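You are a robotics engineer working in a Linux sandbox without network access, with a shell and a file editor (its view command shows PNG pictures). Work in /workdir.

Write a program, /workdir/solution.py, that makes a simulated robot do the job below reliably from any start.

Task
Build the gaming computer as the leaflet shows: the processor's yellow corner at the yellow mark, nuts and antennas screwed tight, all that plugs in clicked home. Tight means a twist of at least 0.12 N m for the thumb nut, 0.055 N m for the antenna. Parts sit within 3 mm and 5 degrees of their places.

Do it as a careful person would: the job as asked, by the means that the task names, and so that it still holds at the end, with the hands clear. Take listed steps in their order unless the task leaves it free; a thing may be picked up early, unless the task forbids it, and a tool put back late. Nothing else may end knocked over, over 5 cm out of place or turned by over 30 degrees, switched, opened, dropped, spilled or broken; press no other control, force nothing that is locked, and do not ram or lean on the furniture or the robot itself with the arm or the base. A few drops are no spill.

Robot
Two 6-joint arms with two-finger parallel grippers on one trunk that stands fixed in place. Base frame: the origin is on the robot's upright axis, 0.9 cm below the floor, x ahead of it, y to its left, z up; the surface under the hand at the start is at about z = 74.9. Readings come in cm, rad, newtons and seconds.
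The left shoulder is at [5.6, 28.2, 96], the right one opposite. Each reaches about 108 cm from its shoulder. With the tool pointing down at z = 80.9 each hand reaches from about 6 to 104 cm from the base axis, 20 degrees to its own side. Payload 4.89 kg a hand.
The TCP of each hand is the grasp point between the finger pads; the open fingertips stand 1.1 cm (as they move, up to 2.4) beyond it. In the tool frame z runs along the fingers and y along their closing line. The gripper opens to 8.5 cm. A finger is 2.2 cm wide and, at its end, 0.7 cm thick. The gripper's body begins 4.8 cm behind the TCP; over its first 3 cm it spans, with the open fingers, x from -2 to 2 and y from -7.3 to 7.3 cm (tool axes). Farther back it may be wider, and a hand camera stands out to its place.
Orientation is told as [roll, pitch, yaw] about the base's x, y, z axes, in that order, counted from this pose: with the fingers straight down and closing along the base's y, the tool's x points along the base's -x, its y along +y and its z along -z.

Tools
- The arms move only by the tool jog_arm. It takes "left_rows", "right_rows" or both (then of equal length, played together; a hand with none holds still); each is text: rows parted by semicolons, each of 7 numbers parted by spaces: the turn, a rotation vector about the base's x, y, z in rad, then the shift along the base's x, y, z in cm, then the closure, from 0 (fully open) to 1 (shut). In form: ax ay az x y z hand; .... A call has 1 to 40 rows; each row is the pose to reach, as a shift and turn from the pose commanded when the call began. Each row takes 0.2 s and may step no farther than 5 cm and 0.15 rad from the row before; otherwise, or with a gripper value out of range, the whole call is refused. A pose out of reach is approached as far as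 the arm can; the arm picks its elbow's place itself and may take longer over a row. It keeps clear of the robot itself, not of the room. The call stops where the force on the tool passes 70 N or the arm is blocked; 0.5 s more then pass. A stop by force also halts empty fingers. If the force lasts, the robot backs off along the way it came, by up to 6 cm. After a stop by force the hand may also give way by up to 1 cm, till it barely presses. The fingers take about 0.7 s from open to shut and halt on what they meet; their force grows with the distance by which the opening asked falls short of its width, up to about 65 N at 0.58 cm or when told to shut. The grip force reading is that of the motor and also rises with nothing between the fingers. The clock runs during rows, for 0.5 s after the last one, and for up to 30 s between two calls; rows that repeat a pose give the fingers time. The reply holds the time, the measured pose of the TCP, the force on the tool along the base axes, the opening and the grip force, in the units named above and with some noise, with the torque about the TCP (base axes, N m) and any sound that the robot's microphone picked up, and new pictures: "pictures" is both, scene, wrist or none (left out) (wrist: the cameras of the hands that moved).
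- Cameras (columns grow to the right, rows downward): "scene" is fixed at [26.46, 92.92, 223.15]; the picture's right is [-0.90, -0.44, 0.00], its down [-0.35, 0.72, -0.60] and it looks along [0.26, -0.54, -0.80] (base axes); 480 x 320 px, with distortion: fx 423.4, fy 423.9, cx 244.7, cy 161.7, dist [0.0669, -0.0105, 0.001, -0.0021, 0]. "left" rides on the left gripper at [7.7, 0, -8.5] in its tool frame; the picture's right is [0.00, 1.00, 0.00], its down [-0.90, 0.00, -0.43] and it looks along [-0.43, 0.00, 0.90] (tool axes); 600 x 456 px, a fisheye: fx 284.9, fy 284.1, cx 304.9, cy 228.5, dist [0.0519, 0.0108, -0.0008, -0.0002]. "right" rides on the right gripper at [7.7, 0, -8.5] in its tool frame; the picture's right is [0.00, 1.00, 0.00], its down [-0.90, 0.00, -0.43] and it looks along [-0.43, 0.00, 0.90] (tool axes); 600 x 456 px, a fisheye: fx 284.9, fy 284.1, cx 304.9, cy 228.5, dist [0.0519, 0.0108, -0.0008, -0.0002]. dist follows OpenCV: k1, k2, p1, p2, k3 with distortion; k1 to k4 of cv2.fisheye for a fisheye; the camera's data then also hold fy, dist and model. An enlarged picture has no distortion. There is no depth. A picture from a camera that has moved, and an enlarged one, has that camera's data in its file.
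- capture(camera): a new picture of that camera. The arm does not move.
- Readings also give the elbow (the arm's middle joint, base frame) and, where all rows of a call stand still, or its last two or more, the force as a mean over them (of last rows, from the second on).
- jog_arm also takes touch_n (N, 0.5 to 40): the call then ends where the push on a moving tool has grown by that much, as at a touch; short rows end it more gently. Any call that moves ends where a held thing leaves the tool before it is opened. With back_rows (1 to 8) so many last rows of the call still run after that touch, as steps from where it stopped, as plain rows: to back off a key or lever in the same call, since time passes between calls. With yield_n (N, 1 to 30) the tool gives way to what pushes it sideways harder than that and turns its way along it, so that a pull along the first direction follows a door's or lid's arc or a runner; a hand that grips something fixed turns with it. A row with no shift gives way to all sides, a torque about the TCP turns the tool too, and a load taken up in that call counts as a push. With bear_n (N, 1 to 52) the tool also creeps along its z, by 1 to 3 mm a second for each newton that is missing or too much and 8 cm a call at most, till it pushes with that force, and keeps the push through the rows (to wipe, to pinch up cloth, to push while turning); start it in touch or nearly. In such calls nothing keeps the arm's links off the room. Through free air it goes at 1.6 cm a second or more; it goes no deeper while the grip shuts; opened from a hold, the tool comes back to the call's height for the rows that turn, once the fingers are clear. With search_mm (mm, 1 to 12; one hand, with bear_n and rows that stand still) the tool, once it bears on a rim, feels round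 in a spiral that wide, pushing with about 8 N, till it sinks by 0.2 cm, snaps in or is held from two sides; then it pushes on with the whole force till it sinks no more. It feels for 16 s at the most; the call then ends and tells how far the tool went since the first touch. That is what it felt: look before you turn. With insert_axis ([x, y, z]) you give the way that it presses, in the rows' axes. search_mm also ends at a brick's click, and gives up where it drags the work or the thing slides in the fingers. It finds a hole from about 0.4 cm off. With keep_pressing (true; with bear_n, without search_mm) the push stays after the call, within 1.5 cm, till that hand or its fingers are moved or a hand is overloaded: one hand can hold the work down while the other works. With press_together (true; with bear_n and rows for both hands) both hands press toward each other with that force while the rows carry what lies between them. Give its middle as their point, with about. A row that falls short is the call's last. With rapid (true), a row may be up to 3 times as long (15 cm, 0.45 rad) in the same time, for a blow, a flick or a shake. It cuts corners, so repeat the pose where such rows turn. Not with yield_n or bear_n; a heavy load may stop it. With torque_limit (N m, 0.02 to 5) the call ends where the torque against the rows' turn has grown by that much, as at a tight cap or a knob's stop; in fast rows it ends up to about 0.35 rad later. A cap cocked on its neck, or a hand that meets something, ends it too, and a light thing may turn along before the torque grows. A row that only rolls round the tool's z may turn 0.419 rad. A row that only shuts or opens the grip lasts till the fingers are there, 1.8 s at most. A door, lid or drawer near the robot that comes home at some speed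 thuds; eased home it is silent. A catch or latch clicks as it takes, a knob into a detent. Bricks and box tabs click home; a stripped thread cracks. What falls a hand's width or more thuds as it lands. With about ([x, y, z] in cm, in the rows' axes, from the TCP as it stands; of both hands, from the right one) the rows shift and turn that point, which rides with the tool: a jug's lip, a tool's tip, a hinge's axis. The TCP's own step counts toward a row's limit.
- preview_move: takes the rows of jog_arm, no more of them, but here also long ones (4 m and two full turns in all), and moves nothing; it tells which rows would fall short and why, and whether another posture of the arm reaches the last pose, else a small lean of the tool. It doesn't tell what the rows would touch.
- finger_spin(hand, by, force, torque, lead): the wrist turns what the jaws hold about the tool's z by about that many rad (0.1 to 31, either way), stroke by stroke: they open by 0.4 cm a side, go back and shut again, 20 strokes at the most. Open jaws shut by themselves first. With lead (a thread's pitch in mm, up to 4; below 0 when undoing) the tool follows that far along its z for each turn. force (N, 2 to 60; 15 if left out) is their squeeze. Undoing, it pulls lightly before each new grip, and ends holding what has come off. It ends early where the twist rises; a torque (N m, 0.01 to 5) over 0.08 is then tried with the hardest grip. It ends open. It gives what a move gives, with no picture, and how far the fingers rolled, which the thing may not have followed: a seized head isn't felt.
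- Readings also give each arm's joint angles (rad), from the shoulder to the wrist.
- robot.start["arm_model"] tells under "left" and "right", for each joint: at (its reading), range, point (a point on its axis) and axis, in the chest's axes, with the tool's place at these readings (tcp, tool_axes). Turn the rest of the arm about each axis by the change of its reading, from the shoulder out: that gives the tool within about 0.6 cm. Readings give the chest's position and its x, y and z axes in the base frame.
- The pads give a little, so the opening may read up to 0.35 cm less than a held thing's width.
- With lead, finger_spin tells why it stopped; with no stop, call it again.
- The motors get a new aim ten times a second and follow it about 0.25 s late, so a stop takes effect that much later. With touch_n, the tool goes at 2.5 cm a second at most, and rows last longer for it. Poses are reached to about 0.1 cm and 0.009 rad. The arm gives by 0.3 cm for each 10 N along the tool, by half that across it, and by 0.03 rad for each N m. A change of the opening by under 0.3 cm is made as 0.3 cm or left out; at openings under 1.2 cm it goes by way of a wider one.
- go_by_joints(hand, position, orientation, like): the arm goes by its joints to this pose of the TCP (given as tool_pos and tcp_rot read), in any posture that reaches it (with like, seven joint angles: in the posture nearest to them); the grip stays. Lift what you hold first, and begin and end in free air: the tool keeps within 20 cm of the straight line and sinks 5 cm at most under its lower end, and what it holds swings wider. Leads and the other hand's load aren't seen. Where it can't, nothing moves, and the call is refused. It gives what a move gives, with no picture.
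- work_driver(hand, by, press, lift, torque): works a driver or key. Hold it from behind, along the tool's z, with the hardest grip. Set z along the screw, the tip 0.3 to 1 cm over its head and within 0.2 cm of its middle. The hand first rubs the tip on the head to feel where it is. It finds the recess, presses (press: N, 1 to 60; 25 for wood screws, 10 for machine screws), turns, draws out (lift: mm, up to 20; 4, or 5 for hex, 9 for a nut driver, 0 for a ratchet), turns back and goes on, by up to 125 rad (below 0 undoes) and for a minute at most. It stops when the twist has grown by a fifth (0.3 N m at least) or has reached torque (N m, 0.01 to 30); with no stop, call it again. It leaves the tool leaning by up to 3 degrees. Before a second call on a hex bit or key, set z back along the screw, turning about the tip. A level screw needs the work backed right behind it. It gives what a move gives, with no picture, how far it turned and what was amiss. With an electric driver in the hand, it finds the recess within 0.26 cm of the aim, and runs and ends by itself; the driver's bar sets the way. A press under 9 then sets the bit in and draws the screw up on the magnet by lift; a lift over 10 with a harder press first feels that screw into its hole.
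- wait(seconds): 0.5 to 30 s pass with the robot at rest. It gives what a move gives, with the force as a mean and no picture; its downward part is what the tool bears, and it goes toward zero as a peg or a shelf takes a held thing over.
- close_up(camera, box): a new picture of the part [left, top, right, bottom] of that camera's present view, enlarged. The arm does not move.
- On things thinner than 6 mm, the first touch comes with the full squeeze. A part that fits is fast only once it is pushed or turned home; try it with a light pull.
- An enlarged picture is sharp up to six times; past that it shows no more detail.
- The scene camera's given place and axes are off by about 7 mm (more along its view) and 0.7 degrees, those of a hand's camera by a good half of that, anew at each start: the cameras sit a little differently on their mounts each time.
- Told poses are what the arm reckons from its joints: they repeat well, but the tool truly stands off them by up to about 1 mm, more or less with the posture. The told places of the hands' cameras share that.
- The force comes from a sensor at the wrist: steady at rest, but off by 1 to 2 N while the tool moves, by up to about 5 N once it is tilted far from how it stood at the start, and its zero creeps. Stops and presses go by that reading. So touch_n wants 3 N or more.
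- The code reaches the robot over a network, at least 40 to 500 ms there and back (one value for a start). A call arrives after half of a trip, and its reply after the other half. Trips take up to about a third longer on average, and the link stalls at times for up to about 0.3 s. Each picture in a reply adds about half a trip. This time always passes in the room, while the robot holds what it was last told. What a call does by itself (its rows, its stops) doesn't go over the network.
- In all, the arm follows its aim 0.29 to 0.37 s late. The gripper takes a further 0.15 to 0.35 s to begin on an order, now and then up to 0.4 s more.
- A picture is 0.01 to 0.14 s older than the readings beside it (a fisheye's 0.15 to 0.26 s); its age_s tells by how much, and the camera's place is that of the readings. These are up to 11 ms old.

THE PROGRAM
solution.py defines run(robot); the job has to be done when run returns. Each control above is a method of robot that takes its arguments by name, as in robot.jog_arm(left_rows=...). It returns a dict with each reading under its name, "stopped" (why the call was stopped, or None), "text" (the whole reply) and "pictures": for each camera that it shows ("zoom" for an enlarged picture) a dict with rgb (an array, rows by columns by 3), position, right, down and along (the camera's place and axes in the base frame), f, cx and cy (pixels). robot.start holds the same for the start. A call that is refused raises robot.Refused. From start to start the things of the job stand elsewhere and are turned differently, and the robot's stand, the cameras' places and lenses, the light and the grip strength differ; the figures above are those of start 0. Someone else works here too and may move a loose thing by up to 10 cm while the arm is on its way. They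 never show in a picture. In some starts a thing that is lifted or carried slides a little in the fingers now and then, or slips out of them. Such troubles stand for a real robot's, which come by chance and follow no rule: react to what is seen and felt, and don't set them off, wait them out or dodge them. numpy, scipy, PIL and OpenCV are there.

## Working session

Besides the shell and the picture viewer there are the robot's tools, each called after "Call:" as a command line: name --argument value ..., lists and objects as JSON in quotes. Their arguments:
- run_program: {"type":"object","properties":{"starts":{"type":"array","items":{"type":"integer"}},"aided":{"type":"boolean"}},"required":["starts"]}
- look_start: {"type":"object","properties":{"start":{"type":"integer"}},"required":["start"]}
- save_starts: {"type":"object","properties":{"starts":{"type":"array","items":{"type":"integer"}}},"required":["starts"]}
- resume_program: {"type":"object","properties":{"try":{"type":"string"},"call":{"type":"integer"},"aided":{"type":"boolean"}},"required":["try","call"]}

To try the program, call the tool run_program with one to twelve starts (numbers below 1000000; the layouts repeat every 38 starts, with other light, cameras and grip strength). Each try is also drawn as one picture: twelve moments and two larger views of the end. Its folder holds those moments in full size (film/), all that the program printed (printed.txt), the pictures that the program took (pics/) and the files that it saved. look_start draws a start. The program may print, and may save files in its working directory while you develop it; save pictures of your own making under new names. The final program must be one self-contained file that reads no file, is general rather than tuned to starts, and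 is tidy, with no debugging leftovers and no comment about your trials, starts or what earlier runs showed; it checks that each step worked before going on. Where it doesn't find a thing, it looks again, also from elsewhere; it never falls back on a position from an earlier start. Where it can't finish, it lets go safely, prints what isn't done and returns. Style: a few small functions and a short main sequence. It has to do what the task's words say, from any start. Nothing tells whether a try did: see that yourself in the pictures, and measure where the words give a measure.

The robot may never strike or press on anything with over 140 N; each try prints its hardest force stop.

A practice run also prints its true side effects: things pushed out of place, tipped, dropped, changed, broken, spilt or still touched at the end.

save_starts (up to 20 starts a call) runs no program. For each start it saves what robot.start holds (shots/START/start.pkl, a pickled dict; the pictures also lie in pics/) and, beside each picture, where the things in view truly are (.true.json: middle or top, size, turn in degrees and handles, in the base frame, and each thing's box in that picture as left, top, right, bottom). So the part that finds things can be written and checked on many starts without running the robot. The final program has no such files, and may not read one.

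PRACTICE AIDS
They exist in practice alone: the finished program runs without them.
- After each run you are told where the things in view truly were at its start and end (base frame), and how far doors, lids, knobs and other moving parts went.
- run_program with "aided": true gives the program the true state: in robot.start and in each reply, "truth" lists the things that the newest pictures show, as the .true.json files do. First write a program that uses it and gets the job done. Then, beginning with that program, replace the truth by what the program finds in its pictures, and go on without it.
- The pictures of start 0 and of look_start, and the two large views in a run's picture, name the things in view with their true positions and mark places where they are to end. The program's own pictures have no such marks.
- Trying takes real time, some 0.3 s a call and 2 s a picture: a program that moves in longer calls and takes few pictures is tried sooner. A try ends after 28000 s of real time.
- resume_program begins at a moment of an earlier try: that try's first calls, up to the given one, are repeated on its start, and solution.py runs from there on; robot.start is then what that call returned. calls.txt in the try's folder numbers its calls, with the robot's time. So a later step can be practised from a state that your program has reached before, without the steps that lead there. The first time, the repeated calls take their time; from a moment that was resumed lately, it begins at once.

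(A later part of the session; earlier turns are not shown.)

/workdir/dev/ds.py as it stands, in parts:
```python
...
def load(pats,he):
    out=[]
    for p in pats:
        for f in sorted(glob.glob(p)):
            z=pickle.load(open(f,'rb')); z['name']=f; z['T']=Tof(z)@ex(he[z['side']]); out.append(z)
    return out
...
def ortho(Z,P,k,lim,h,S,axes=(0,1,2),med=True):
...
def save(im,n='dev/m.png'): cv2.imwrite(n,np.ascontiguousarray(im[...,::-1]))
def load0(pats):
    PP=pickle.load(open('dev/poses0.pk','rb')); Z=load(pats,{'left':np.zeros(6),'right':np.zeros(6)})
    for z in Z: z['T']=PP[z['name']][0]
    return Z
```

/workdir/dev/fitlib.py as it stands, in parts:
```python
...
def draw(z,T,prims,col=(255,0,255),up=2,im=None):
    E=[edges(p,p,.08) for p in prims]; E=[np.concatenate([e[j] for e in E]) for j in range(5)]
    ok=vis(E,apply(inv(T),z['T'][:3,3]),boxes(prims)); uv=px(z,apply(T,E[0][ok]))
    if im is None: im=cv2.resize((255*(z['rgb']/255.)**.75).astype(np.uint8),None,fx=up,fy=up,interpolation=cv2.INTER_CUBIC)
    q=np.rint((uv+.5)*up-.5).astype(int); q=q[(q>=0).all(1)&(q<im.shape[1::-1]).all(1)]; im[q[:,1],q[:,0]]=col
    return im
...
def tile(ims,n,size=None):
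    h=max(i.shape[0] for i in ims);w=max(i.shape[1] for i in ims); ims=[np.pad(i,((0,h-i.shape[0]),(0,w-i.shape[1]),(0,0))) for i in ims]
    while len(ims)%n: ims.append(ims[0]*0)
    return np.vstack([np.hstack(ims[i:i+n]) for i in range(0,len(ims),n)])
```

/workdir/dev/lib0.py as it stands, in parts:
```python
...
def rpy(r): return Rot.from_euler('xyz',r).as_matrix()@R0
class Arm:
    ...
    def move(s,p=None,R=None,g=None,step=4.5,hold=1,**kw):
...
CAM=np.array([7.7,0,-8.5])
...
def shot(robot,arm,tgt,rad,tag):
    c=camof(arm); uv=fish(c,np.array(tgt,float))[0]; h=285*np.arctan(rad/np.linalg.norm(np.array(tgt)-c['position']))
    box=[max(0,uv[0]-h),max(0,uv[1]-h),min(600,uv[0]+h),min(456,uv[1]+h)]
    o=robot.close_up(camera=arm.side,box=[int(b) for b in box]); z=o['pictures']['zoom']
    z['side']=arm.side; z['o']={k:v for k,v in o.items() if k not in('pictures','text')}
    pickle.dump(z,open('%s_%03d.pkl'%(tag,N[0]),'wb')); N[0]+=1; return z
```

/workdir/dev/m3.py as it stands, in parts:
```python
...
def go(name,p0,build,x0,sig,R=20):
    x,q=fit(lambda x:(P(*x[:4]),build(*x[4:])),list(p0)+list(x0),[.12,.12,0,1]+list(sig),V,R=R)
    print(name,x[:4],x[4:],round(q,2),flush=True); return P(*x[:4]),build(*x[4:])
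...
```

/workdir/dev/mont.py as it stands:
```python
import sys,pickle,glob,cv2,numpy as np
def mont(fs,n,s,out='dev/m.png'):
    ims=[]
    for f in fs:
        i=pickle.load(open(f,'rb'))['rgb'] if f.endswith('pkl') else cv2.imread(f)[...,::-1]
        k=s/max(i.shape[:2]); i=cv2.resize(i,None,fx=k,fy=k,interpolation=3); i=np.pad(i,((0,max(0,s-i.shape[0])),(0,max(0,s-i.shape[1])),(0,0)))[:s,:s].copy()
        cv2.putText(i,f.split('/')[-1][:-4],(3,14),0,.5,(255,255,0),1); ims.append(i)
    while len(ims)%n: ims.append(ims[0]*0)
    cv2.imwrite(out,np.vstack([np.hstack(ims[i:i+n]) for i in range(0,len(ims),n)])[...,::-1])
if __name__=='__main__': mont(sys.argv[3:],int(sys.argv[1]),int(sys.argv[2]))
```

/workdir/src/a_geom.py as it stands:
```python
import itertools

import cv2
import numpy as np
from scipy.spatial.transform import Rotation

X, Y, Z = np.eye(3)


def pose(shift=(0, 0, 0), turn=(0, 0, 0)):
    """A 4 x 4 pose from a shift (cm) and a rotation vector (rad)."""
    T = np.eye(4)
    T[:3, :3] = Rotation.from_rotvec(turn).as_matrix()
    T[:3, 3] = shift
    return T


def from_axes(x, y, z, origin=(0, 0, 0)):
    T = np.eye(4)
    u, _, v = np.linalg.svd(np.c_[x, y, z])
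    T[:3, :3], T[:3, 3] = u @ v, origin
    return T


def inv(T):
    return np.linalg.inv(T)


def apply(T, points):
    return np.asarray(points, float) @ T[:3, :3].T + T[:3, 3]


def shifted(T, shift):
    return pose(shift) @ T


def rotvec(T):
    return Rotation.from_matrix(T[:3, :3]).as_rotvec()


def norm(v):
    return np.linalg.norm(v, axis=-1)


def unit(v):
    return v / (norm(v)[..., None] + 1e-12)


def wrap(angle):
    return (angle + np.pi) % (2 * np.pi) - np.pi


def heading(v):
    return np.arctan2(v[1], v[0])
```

View /workdir/dev/m.png

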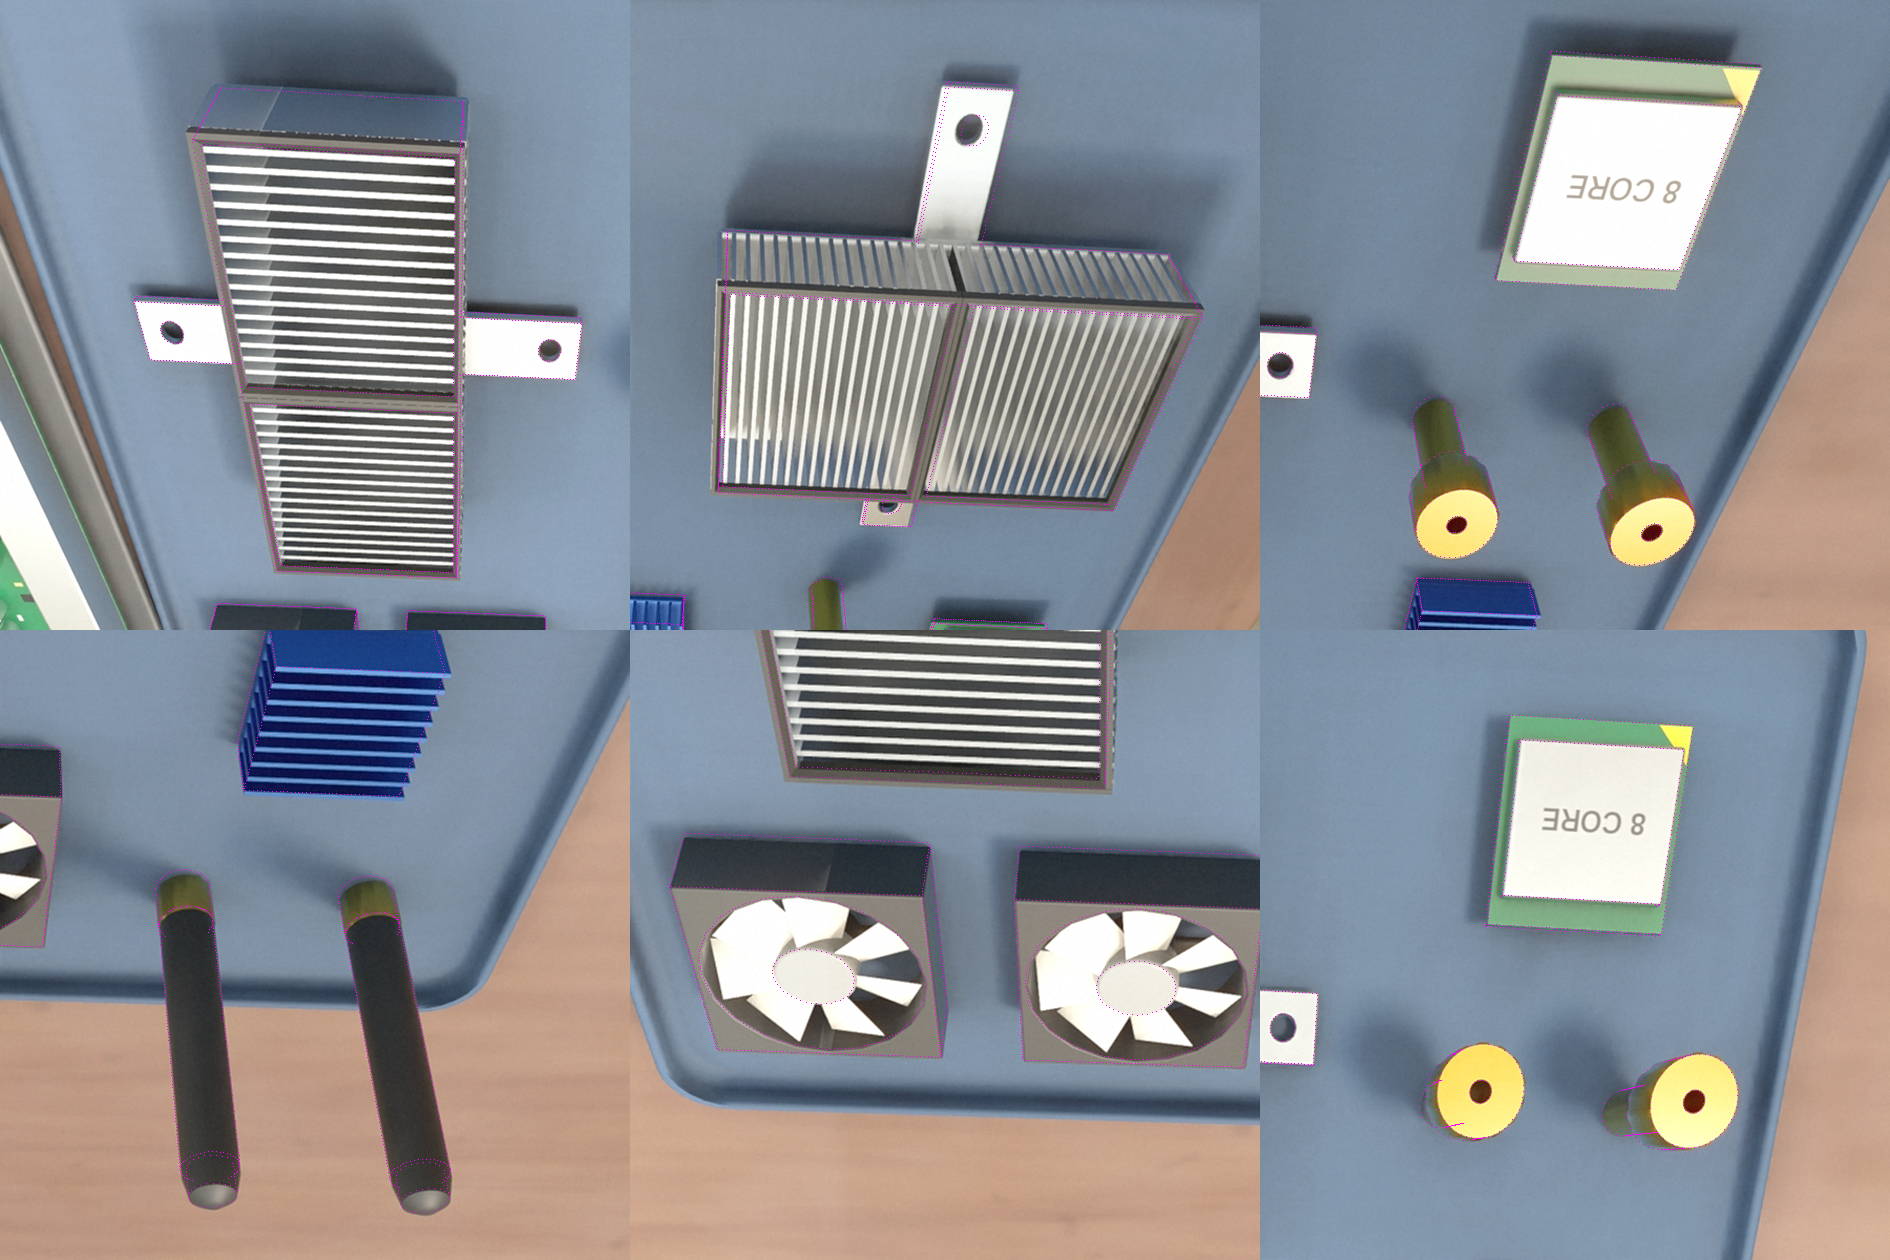

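```bash
cd /workdir; cat > dev/m4.py <<'E'
import m3
from m3 import *
m3.V=V=load0(['runs/007_start0/rt_*.pkl','runs/007_start0/gc_*.pkl'])
O=[]
for p in((76.6,-19.7),(76.7,-23.6)): O.append(go('mem',(*p,75.3,-88),lambda t,L,z0,z1,t2,L2,z2,z3,hw,hl,hz:[('b',0,0,t,L,z0,z1),('b',0,0,t2,L2,z2,z3),('b',0,0,hw,hl,0,hz)],[.65,13.2,.8,3.7,.75,9.8,3.3,3.95,1.5,14.1,.6],[.05,.1,.2,.2,.05,.2,.2,.1,.1,.2,.2]))
O.append(go('pow',(71,-35.4,75.3,-88),lambda w,d,z0,z1,hw,hl,hz:[('b',0,0,w,d,z0,z1),('b',0,0,hw,hl,0,hz)],[5.3,1.4,1.2,3.45,6.3,2.2,.9],[.05,.05,.2,.1,.2,.2,.2]))
O.append(go('snd',(74.8,-35.3,75.3,-88),lambda w,d,z0,z1,a,b,c,e,hw,hl,hz:[('b',0,0,w,d,z0,z1),('b',0,0,a,b,c,e),('b',0,0,hw,hl,0,hz)],[5.4,.16,.9,5.05,4.4,1.1,1.4,4.5,3.6,1.5,.7],[.05,.02,.2,.1,.1,.05,.2,.2,.2,.2,.2]))
O.append(go('plug',(71.6,-27.9,75.3,-88),lambda w,d,z0,z1,hw,hl,hz:[('b',0,0,w,d,z0,z1),('b',0,0,hw,hl,0,hz)],[1.8,.9,1,4,2.6,1.9,.8],[.1,.1,.2,.4,.2,.2,.2],R=30))
for p in((78.8,-34.7),(82.3,-34.6),(85.8,-34.45)): O.append(go('drv',(*p,75.3,-88),lambda w,d,z1,hw,hl,hz:[('b',0,0,w,d,hz,z1),('b',0,0,hw,hl,0,hz)],[7,.7,10.05,8.3,2,1.6],[.05,.03,.1,.2,.2,.2],R=25))
O.append(go('gholder',(90.5,-26.5,75.3,-88),lambda w,d,h,a,b:[('b',0,0,w,d,0,h),('m',0,0,a,b,h,h)],[12.3,4,.7,8.5,.22],[.3,.2,.2,.2,.03],R=30))
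ims=[]
for s in('055','056','057','058','060','071'):
    z=[z for z in V if z['name'].endswith(s+'.pkl')][0]; im=None
    for T,pr in O: im=draw(z,T,pr,im=im,up=1.0)
    ims.append(im)
save(tile(ims,3))
E
python3 dev/m4.py
```

```text
mem [ 76.603 -19.587  75.3   -88.406] [ 0.59  13.274  0.661  3.706  0.741 10.031  3.199  3.948  1.492 14.149  0.695] 0.73
mem [ 76.719 -23.557  75.3   -88.377] [ 0.733 13.188  0.835  3.933  0.745 10.04   3.187  3.937  1.495 14.163  0.696] 0.77
pow [ 71.091 -35.362  75.3   -88.419] [5.271 1.38  1.202 3.471 6.358 2.113 1.113] 0.79
snd [ 74.859 -35.251  75.3   -88.402] [5.41  0.154 0.919 5.099 4.588 1.045 0.924 4.676 3.546 1.487 0.915] 0.79
plug [ 71.783 -28.375  75.3   -88.496] [1.723 0.906 1.    4.599 2.541 1.974 1.2  ] 0.58
drv [ 78.814 -34.637  75.3   -88.429] [ 6.958  0.686 10.036  8.35   2.037  1.941] 0.79
drv [ 82.393 -34.543  75.3   -88.42 ] [ 6.973  0.649 10.025  8.357  2.033  1.928] 0.75
drv [ 85.976 -34.449  75.3   -88.378] [ 6.979  0.625 10.015  8.358  2.043  1.925] 0.78
gholder [ 90.866 -26.349  75.3   -88.377] [12.585  3.796  0.926  8.55   0.224] 0.55
```

View /workdir/dev/m.png

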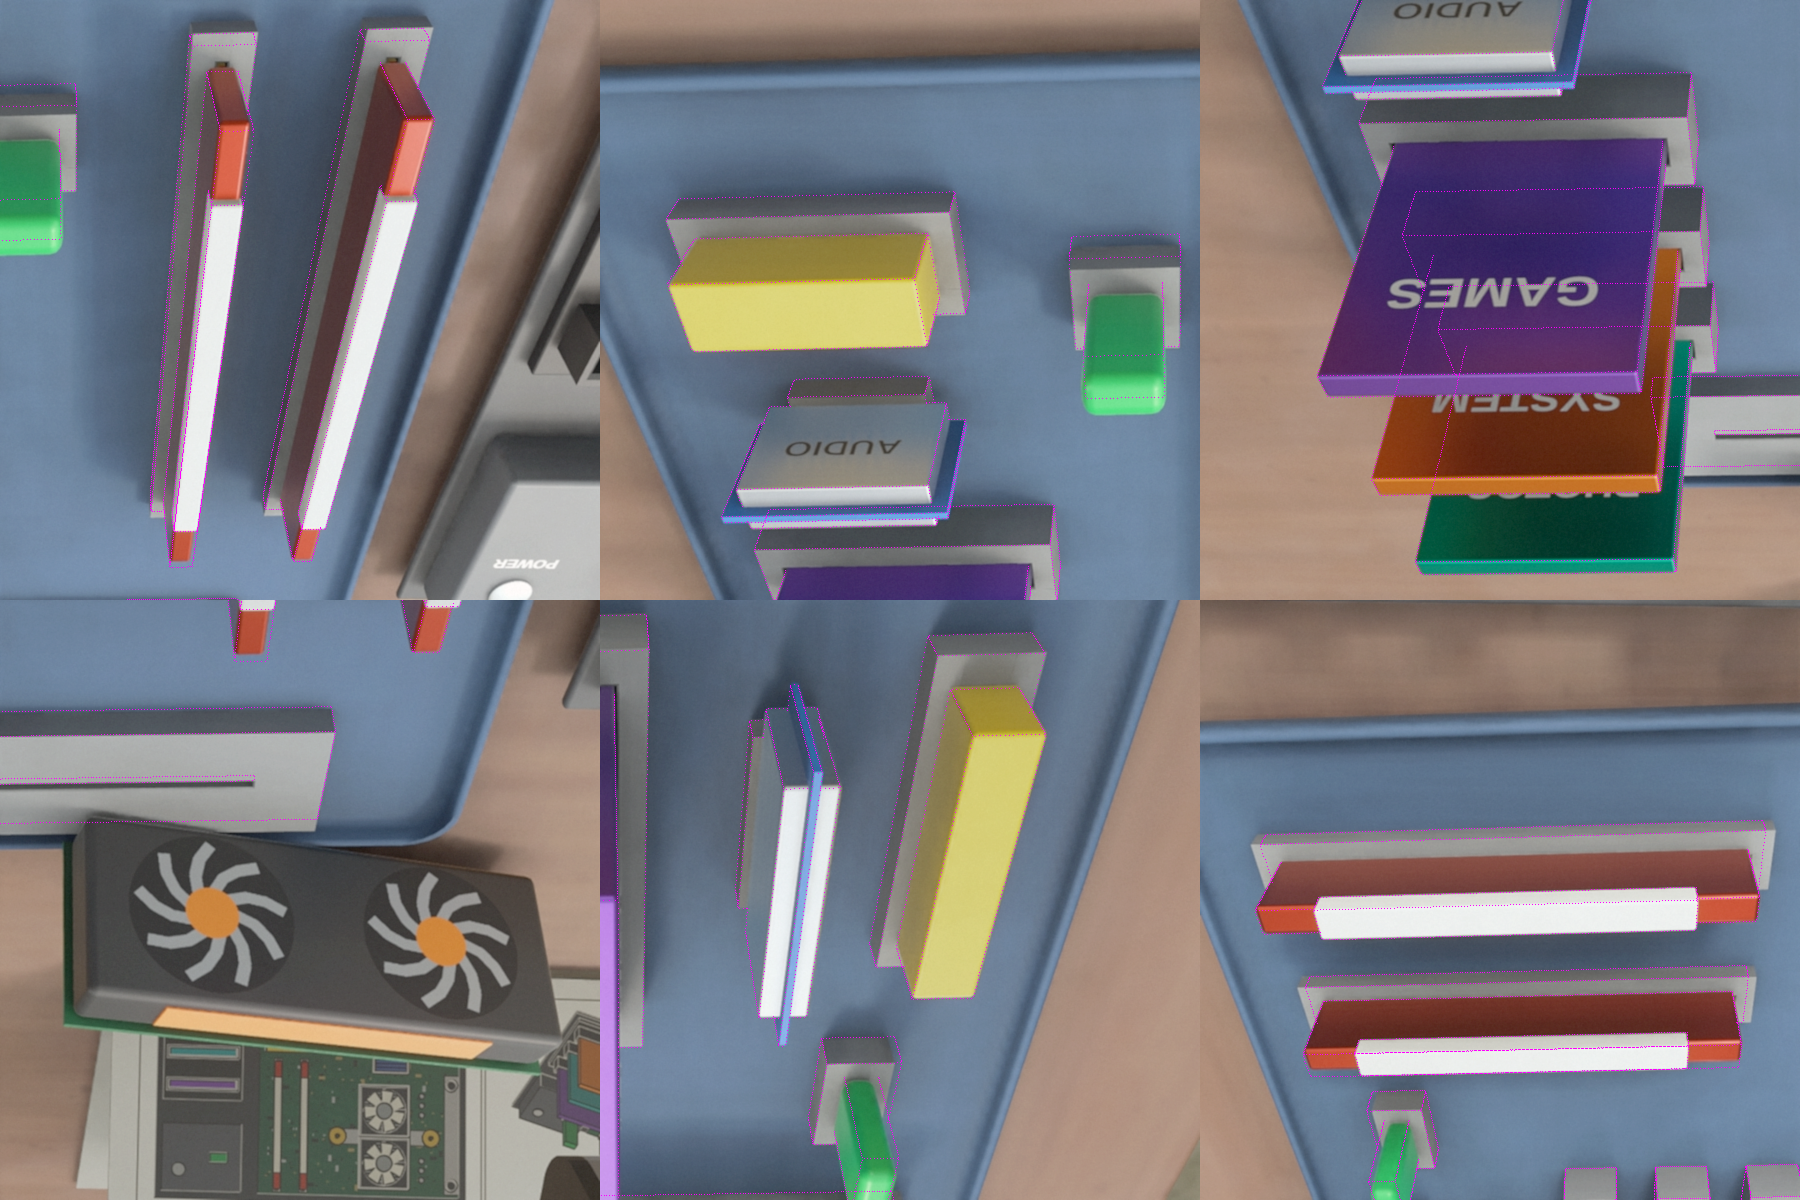

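```bash
cd /workdir
cat >> dev/lib0.py <<'E'
def tilt(rv,yaw): return Rot.from_rotvec(rv).as_matrix()@rpy([0,0,yaw])
def aimR(arm,tgt,dist,R,off=0.3,**kw):
    a=0.446-off; d=R@[-np.sin(a),0,np.cos(a)]
    return arm.move(np.array(tgt)-d*dist-R@CAM,R,**kw)
E
cat dev/lib0.py > solution.py; cat >> solution.py <<'E'
def run(robot):
    L=Arm(robot,'left'); Rr=Arm(robot,'right')
    Rr.move([50,-40,110])
    L.move([75,52,85],rpy([0,0,-1.57]))
    for g in (0,.1,.2,.3,.4,.5,.6,.7,.8,.9,.95,1):
        L.move([75,52,78.2],g=g,hold=5)
        o=L.move([75,52,75],touch_n=3,step=0.1,hold=0)
        o2=robot.wait(seconds=0.5)
        print(g,o['left_gripper_width'],o['left_finger_force'],o['left_tool_pos'],o2['left_tool_pos'],o['left_force'],o2['left_force'],o['stopped'])
    print(o['text'])
    L.move([75,52,100],g=0)
    P=np.array([55,0,105.])
    for yaw in (-1.57,0):
        L.move(P,tilt([-.785,0,0],yaw))
        tg=P-L.R[:,2]*6
        aimR(Rr,tg,38,tilt([.785,0,0],0))
        for g in ((0,.4,.75,.9) if yaw else (.9,)):
            L.move(g=g,hold=6)
            shot(robot,Rr,tg,11,'grip'); robot.capture(camera='left')
        shot(robot,Rr,tg-L.R[:,2]*8,20,'grip')
E
```

```text
(no output)
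```

Call:
run_program --starts '[0]' --aided true

```text
start 0: the program ran to its end; ended at 125 s after 60 calls; force stops 0; side effects: none; picture: runs/008_start0/film.png
truly, at the start (base frame, cm): computer frame middle [77.7, 2.2, 77.2], turned -90.0 degrees; processor middle [71.6, 38.6, 76.4], turned -93.0 degrees; cooler middle [75.4, 27.0, 77.0], turned -92.0 degrees; thumb nut middle [77.4, 40.4, 77.5], turned -93.0 degrees; cooler fan middle [88.0, 29.7, 76.1], turned -92.0 degrees; antenna middle [90.3, 39.9, 79.6], turned -93.0 degrees; thumb nut middle [77.2, 35.9, 77.5], turned -93.0 degrees; cooler fan middle [87.7, 22.9, 76.1], turned -92.0 degrees; antenna middle [90.2, 35.4, 79.6], turned -93.0 degrees; small heat sink middle [83.8, 37.8, 76.1], turned -93.0 degrees; memory stick middle [76.6, -19.7, 77.3], turned -88.0 degrees; memory stick middle [76.7, -23.6, 77.3], turned -88.0 degrees; power module middle [71.0, -35.4, 77.0], turned -88.0 degrees; sound card middle [74.8, -35.3, 77.8], turned -88.0 degrees; graphics card middle [95.2, -20.1, 78.5], turned -104.0 degrees; purple drive middle [78.8, -34.7, 80.3], turned -88.0 degrees
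truly, at the end (base frame, cm): computer frame middle [77.7, 2.2, 77.2], turned -90.0 degrees; processor middle [71.6, 38.6, 76.4], turned -93.0 degrees; cooler middle [75.4, 27.0, 77.0], turned -92.0 degrees; thumb nut middle [77.4, 40.4, 77.5], turned -93.0 degrees; cooler fan middle [88.0, 29.7, 76.1], turned -92.0 degrees; antenna middle [90.3, 39.9, 79.6], turned -93.0 degrees; thumb nut middle [77.2, 35.9, 77.5], turned -93.0 degrees; cooler fan middle [87.7, 22.9, 76.1], turned -92.0 degrees; antenna middle [90.2, 35.4, 79.6], turned -93.0 degrees; small heat sink middle [83.8, 37.8, 76.1], turned -93.0 degrees; memory stick middle [76.6, -19.7, 77.3], turned -88.0 degrees; memory stick middle [76.7, -23.6, 77.3], turned -88.0 degrees; power module middle [71.0, -35.4, 77.0], turned -88.0 degrees; sound card middle [74.8, -35.3, 77.8], turned -88.0 degrees; graphics card middle [95.2, -20.1, 78.5], turned -104.0 degrees; purple drive middle [78.8, -34.7, 80.3], turned -88.0 degrees
 52.01, 77.34] [75.01, 52.01, 77.34] [0.7, 0.0, 0.3] [0.7, 0.0, -0.3] stopped in row 11 (left hand): the force on the tool changed by as much as was asked; the commanded pose now lies on the row's line, as far along as the tool got
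off stopped in row 12 (left hand): the force on the tool changed by as much as was asked; the commanded pose now lies on the row's line, as far along as the tool got [ 0.02 -0.02  2.38] 0.0
0.9 0.89 0.0 [75.02, 51.98, 77.38] [75.03, 51.98, 77.38] [0.5, 0.1, -0.1] [0.4, 0.1, -0.4] stopped in row 12 (left hand): the force on the tool changed by as much as was asked; the commanded pose now lies on the row's line, as far along as the tool got
off stopped in row 12 (left hand): the force on the tool changed by as much as was asked; the commanded pose now lies on the row's line, as far along as the tool got [-0.05  0.02  2.36] 0.0010000000000000002
0.95 0.41 0.0 [74.95, 52.02, 77.36] [74.96, 52.02, 77.36] [0.3, 0.1, 0.3] [0.1, 0.1, -0.1] stopped in row 12 (left hand): the force on the tool changed by as much as was asked; the commanded pose now lies on the row's line, as far along as the tool got
off stopped in row 11 (left hand): the force on the tool changed by as much as was asked; the commanded pose now lies on the row's line, as far along as the tool got [0.   0.01 2.31] 0.0
1 0.0 52.6 [75.0, 52.01, 77.31] [75.01, 52.01, 77.31] [0.0, 0.5, 0.2] [0.2, 0.4, -0.6] stopped in row 11 (left hand): the force on the tool changed by as much as was asked; the commanded pose now lies on the row's line, as far along as the tool got
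clock: 91.5
left_tool_pos: [75.0, 52.01, 77.31]
left_tcp_rot: [0.002, 0.0, -1.567]
left_force: [0.0, 0.5, 0.2]
left_wrist_torque: [-0.07, -0.03, 0.01]
left_gripper_width: 0.0
left_finger_force: 52.6
left_joint angles: [-0.339, 0.745, 0.0, 1.543, 2.288, 1.571, -1.906]
left_elbow: [33.4, 50.89, 127.22]
right_tool_pos: [49.98, -40.0, 109.99]
right_tcp_rot: [0.0, 0.0, 0.0]
right_force: [0.1, 0.7, -0.2]
right_wrist_torque: [-0.09, 0.01, -0.01]
right_gripper_width: 8.52
right_finger_force: 0.0
right_joint angles: [-0.264, -0.168, 0.0, 1.833, 1.665, 1.571, -0.265]
right_elbow: [-0.59, -39.5, 137.89]
left joints allow a turn about the tool's z of: [1.047, -4.887]
chest position: [-0.01, -0.01, 95.99]
chest axes: [[1.0, 0.0, 0.0], [0.0, 1.0, 0.0], [0.0, 0.0, 1.0]]
stopped in row 11 (left hand): the force on the tool changed by as much as was asked; the commanded pose now lies on the row's line, as far along as the tool got
```

```bash
cd /workdir; D=runs/008_start0; grep -v '^off' $D/printed.txt | head -12 | cut -c1-110; grep '^off None' $D/printed.txt; ls $D/pics/*left.png; python3 dev/mont.py 4 450 $D/grip_00[0-6].pkl $(ls $D/pics/*left.png | sed -n 4p)
```

```text
0 8.52 0.3 [74.98, 52.0, 76.01] [74.98, 52.0, 76.02] [0.6, 0.0, 0.5] [0.4, 0.0, 0.1] stopped in row 26 (left h
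0.1 7.63 0.2 [75.04, 51.94, 76.38] [75.04, 51.94, 76.39] [0.2, 0.6, 0.5] [0.4, 0.4, 0.0] stopped in row 22 (le
0.2 6.84 0.2 [75.01, 52.03, 76.61] [75.01, 52.03, 76.61] [0.5, 0.0, 0.6] [0.4, 0.1, 0.1] stopped in row 19 (le
0.3 5.93 0.0 [75.0, 52.0, 76.84] [75.0, 51.99, 76.85] [0.4, -0.1, -0.2] [0.5, 0.1, -0.2] stopped in row 16 (le
0.4 5.11 0.1 [75.03, 52.01, 77.03] [75.03, 52.0, 77.03] [0.6, 0.2, 0.2] [0.6, 0.0, -0.4] stopped in row 15 (le
0.5 4.25 0.0 [74.94, 51.94, 77.15] [74.94, 51.94, 77.15] [0.3, -0.1, -0.5] [0.4, -0.1, -0.4] stopped in row 13
0.6 3.43 0.2 [75.03, 52.07, 77.27] [75.03, 52.07, 77.27] [0.4, 0.1, -0.3] [0.4, 0.2, 0.0] stopped in row 12 (l
0.7 2.52 0.0 [74.97, 51.95, 77.34] [74.98, 51.95, 77.34] [0.2, -0.2, -0.3] [0.2, -0.6, -0.4] stopped in row 12
0.8 1.73 0.0 [75.01, 52.01, 77.34] [75.01, 52.01, 77.34] [0.7, 0.0, 0.3] [0.7, 0.0, -0.3] stopped in row 11 (l
0.9 0.89 0.0 [75.02, 51.98, 77.38] [75.03, 51.98, 77.38] [0.5, 0.1, -0.1] [0.4, 0.1, -0.4] stopped in row 12 (
0.95 0.41 0.0 [74.95, 52.02, 77.36] [74.96, 52.02, 77.36] [0.3, 0.1, 0.3] [0.1, 0.1, -0.1] stopped in row 12 (
1 0.0 52.6 [75.0, 52.01, 77.31] [75.01, 52.01, 77.31] [0.0, 0.5, 0.2] [0.2, 0.4, -0.6] stopped in row 11 (left
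runs/008_start0/pics/000_left.png
runs/008_start0/pics/059_left.png
runs/008_start0/pics/062_left.png
runs/008_start0/pics/066_left.png
runs/008_start0/pics/069_left.png
runs/008_start0/pics/076_left.png
```

View /workdir/dev/m.png

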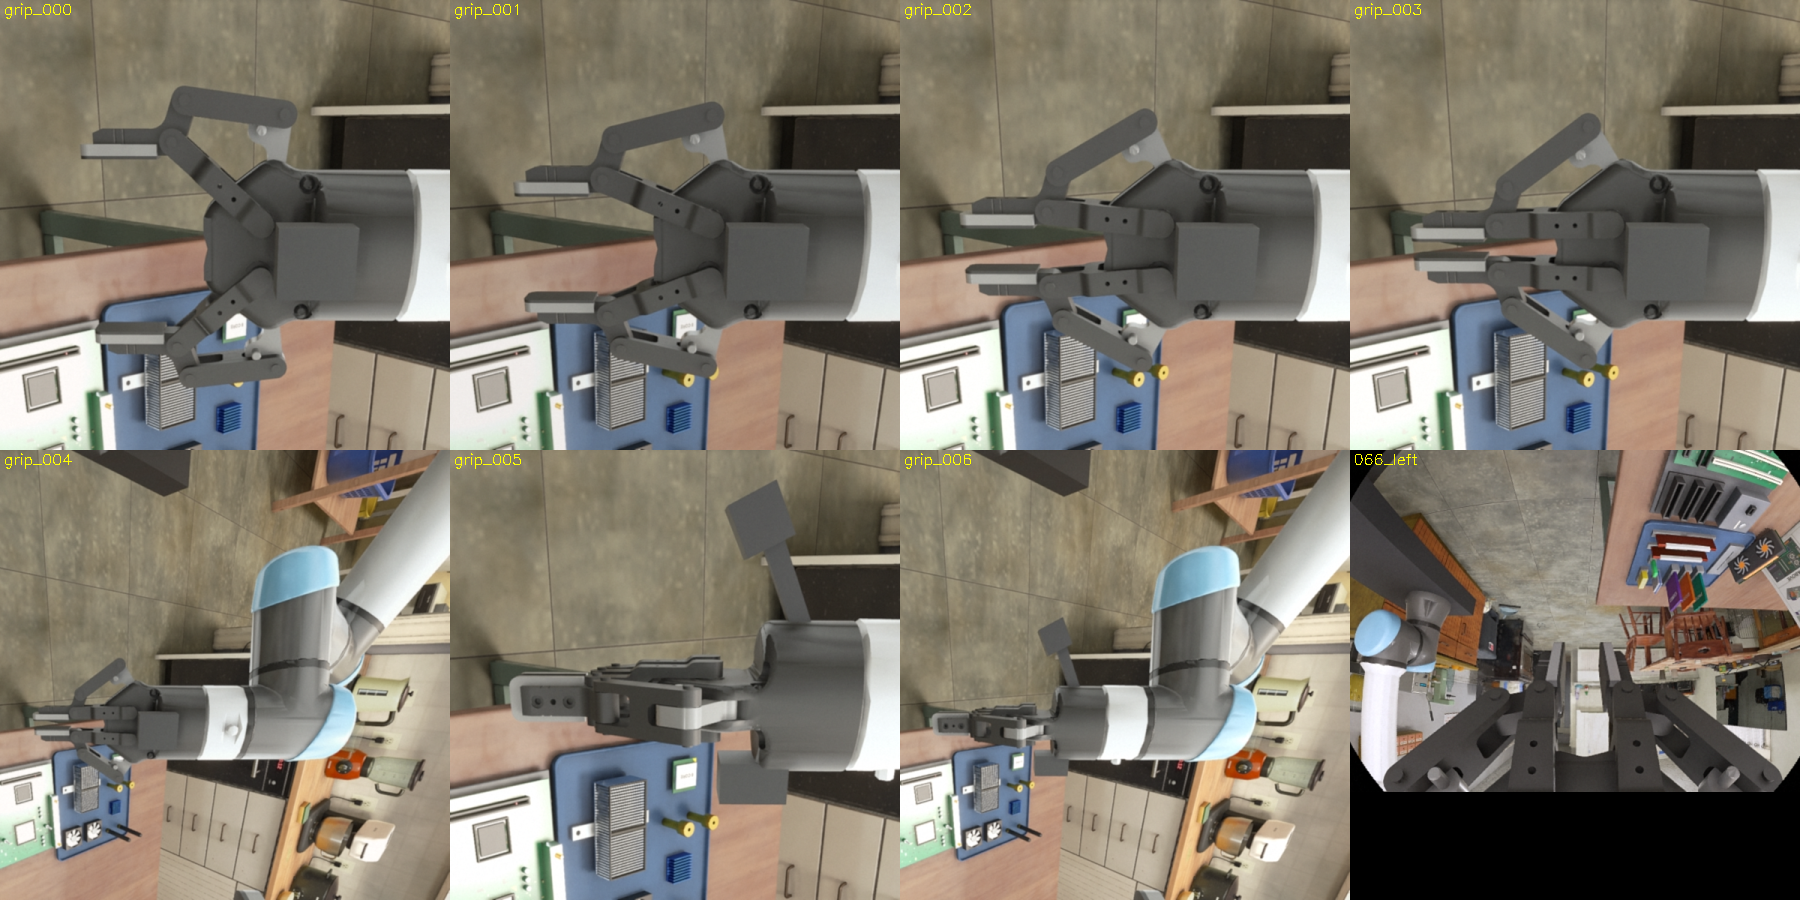

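```bash
cd /workdir; cat > dev/m5.py <<'E'
from fitlib import *
from lib0 import rpy
he={'left':np.array([-0.1822,0.3488,-0.0698,0.0035,-0.0032,-0.0035]),'right':np.array([0.1413,-0.1614,-0.3714,-0.0089,-0.0011,-0.0056])}
Z=load(['runs/008_start0/grip*.pkl'],he); ims=[]
for i,ax,h in((0,(2,1,0),.9),(3,(2,1,0),.9),(5,(2,0,1),0)):
    z=Z[i]; T=np.eye(4); T[:3,:3]=rpy(z['o']['left_tcp_rot']); T[:3,3]=z['o']['left_tool_pos']
    ims.append(ortho([z],T,1,(-15.5,3.5,-8,12),h,32,ax))
save(tile(ims,3))
E
python3 -W ignore dev/m5.py
```

```text
Traceback (most recent call last):
  File "/workdir/dev/m5.py", line 6, in <module>
    z=Z[i]; T=np.eye(4); T[:3,:3]=rpy(z['o']['left_tcp_rot']); T[:3,3]=z['o']['left_tool_pos']
                                      ~~~~~~^^^^^^^^^^^^^^^^
KeyError: 'left_tcp_rot'
```

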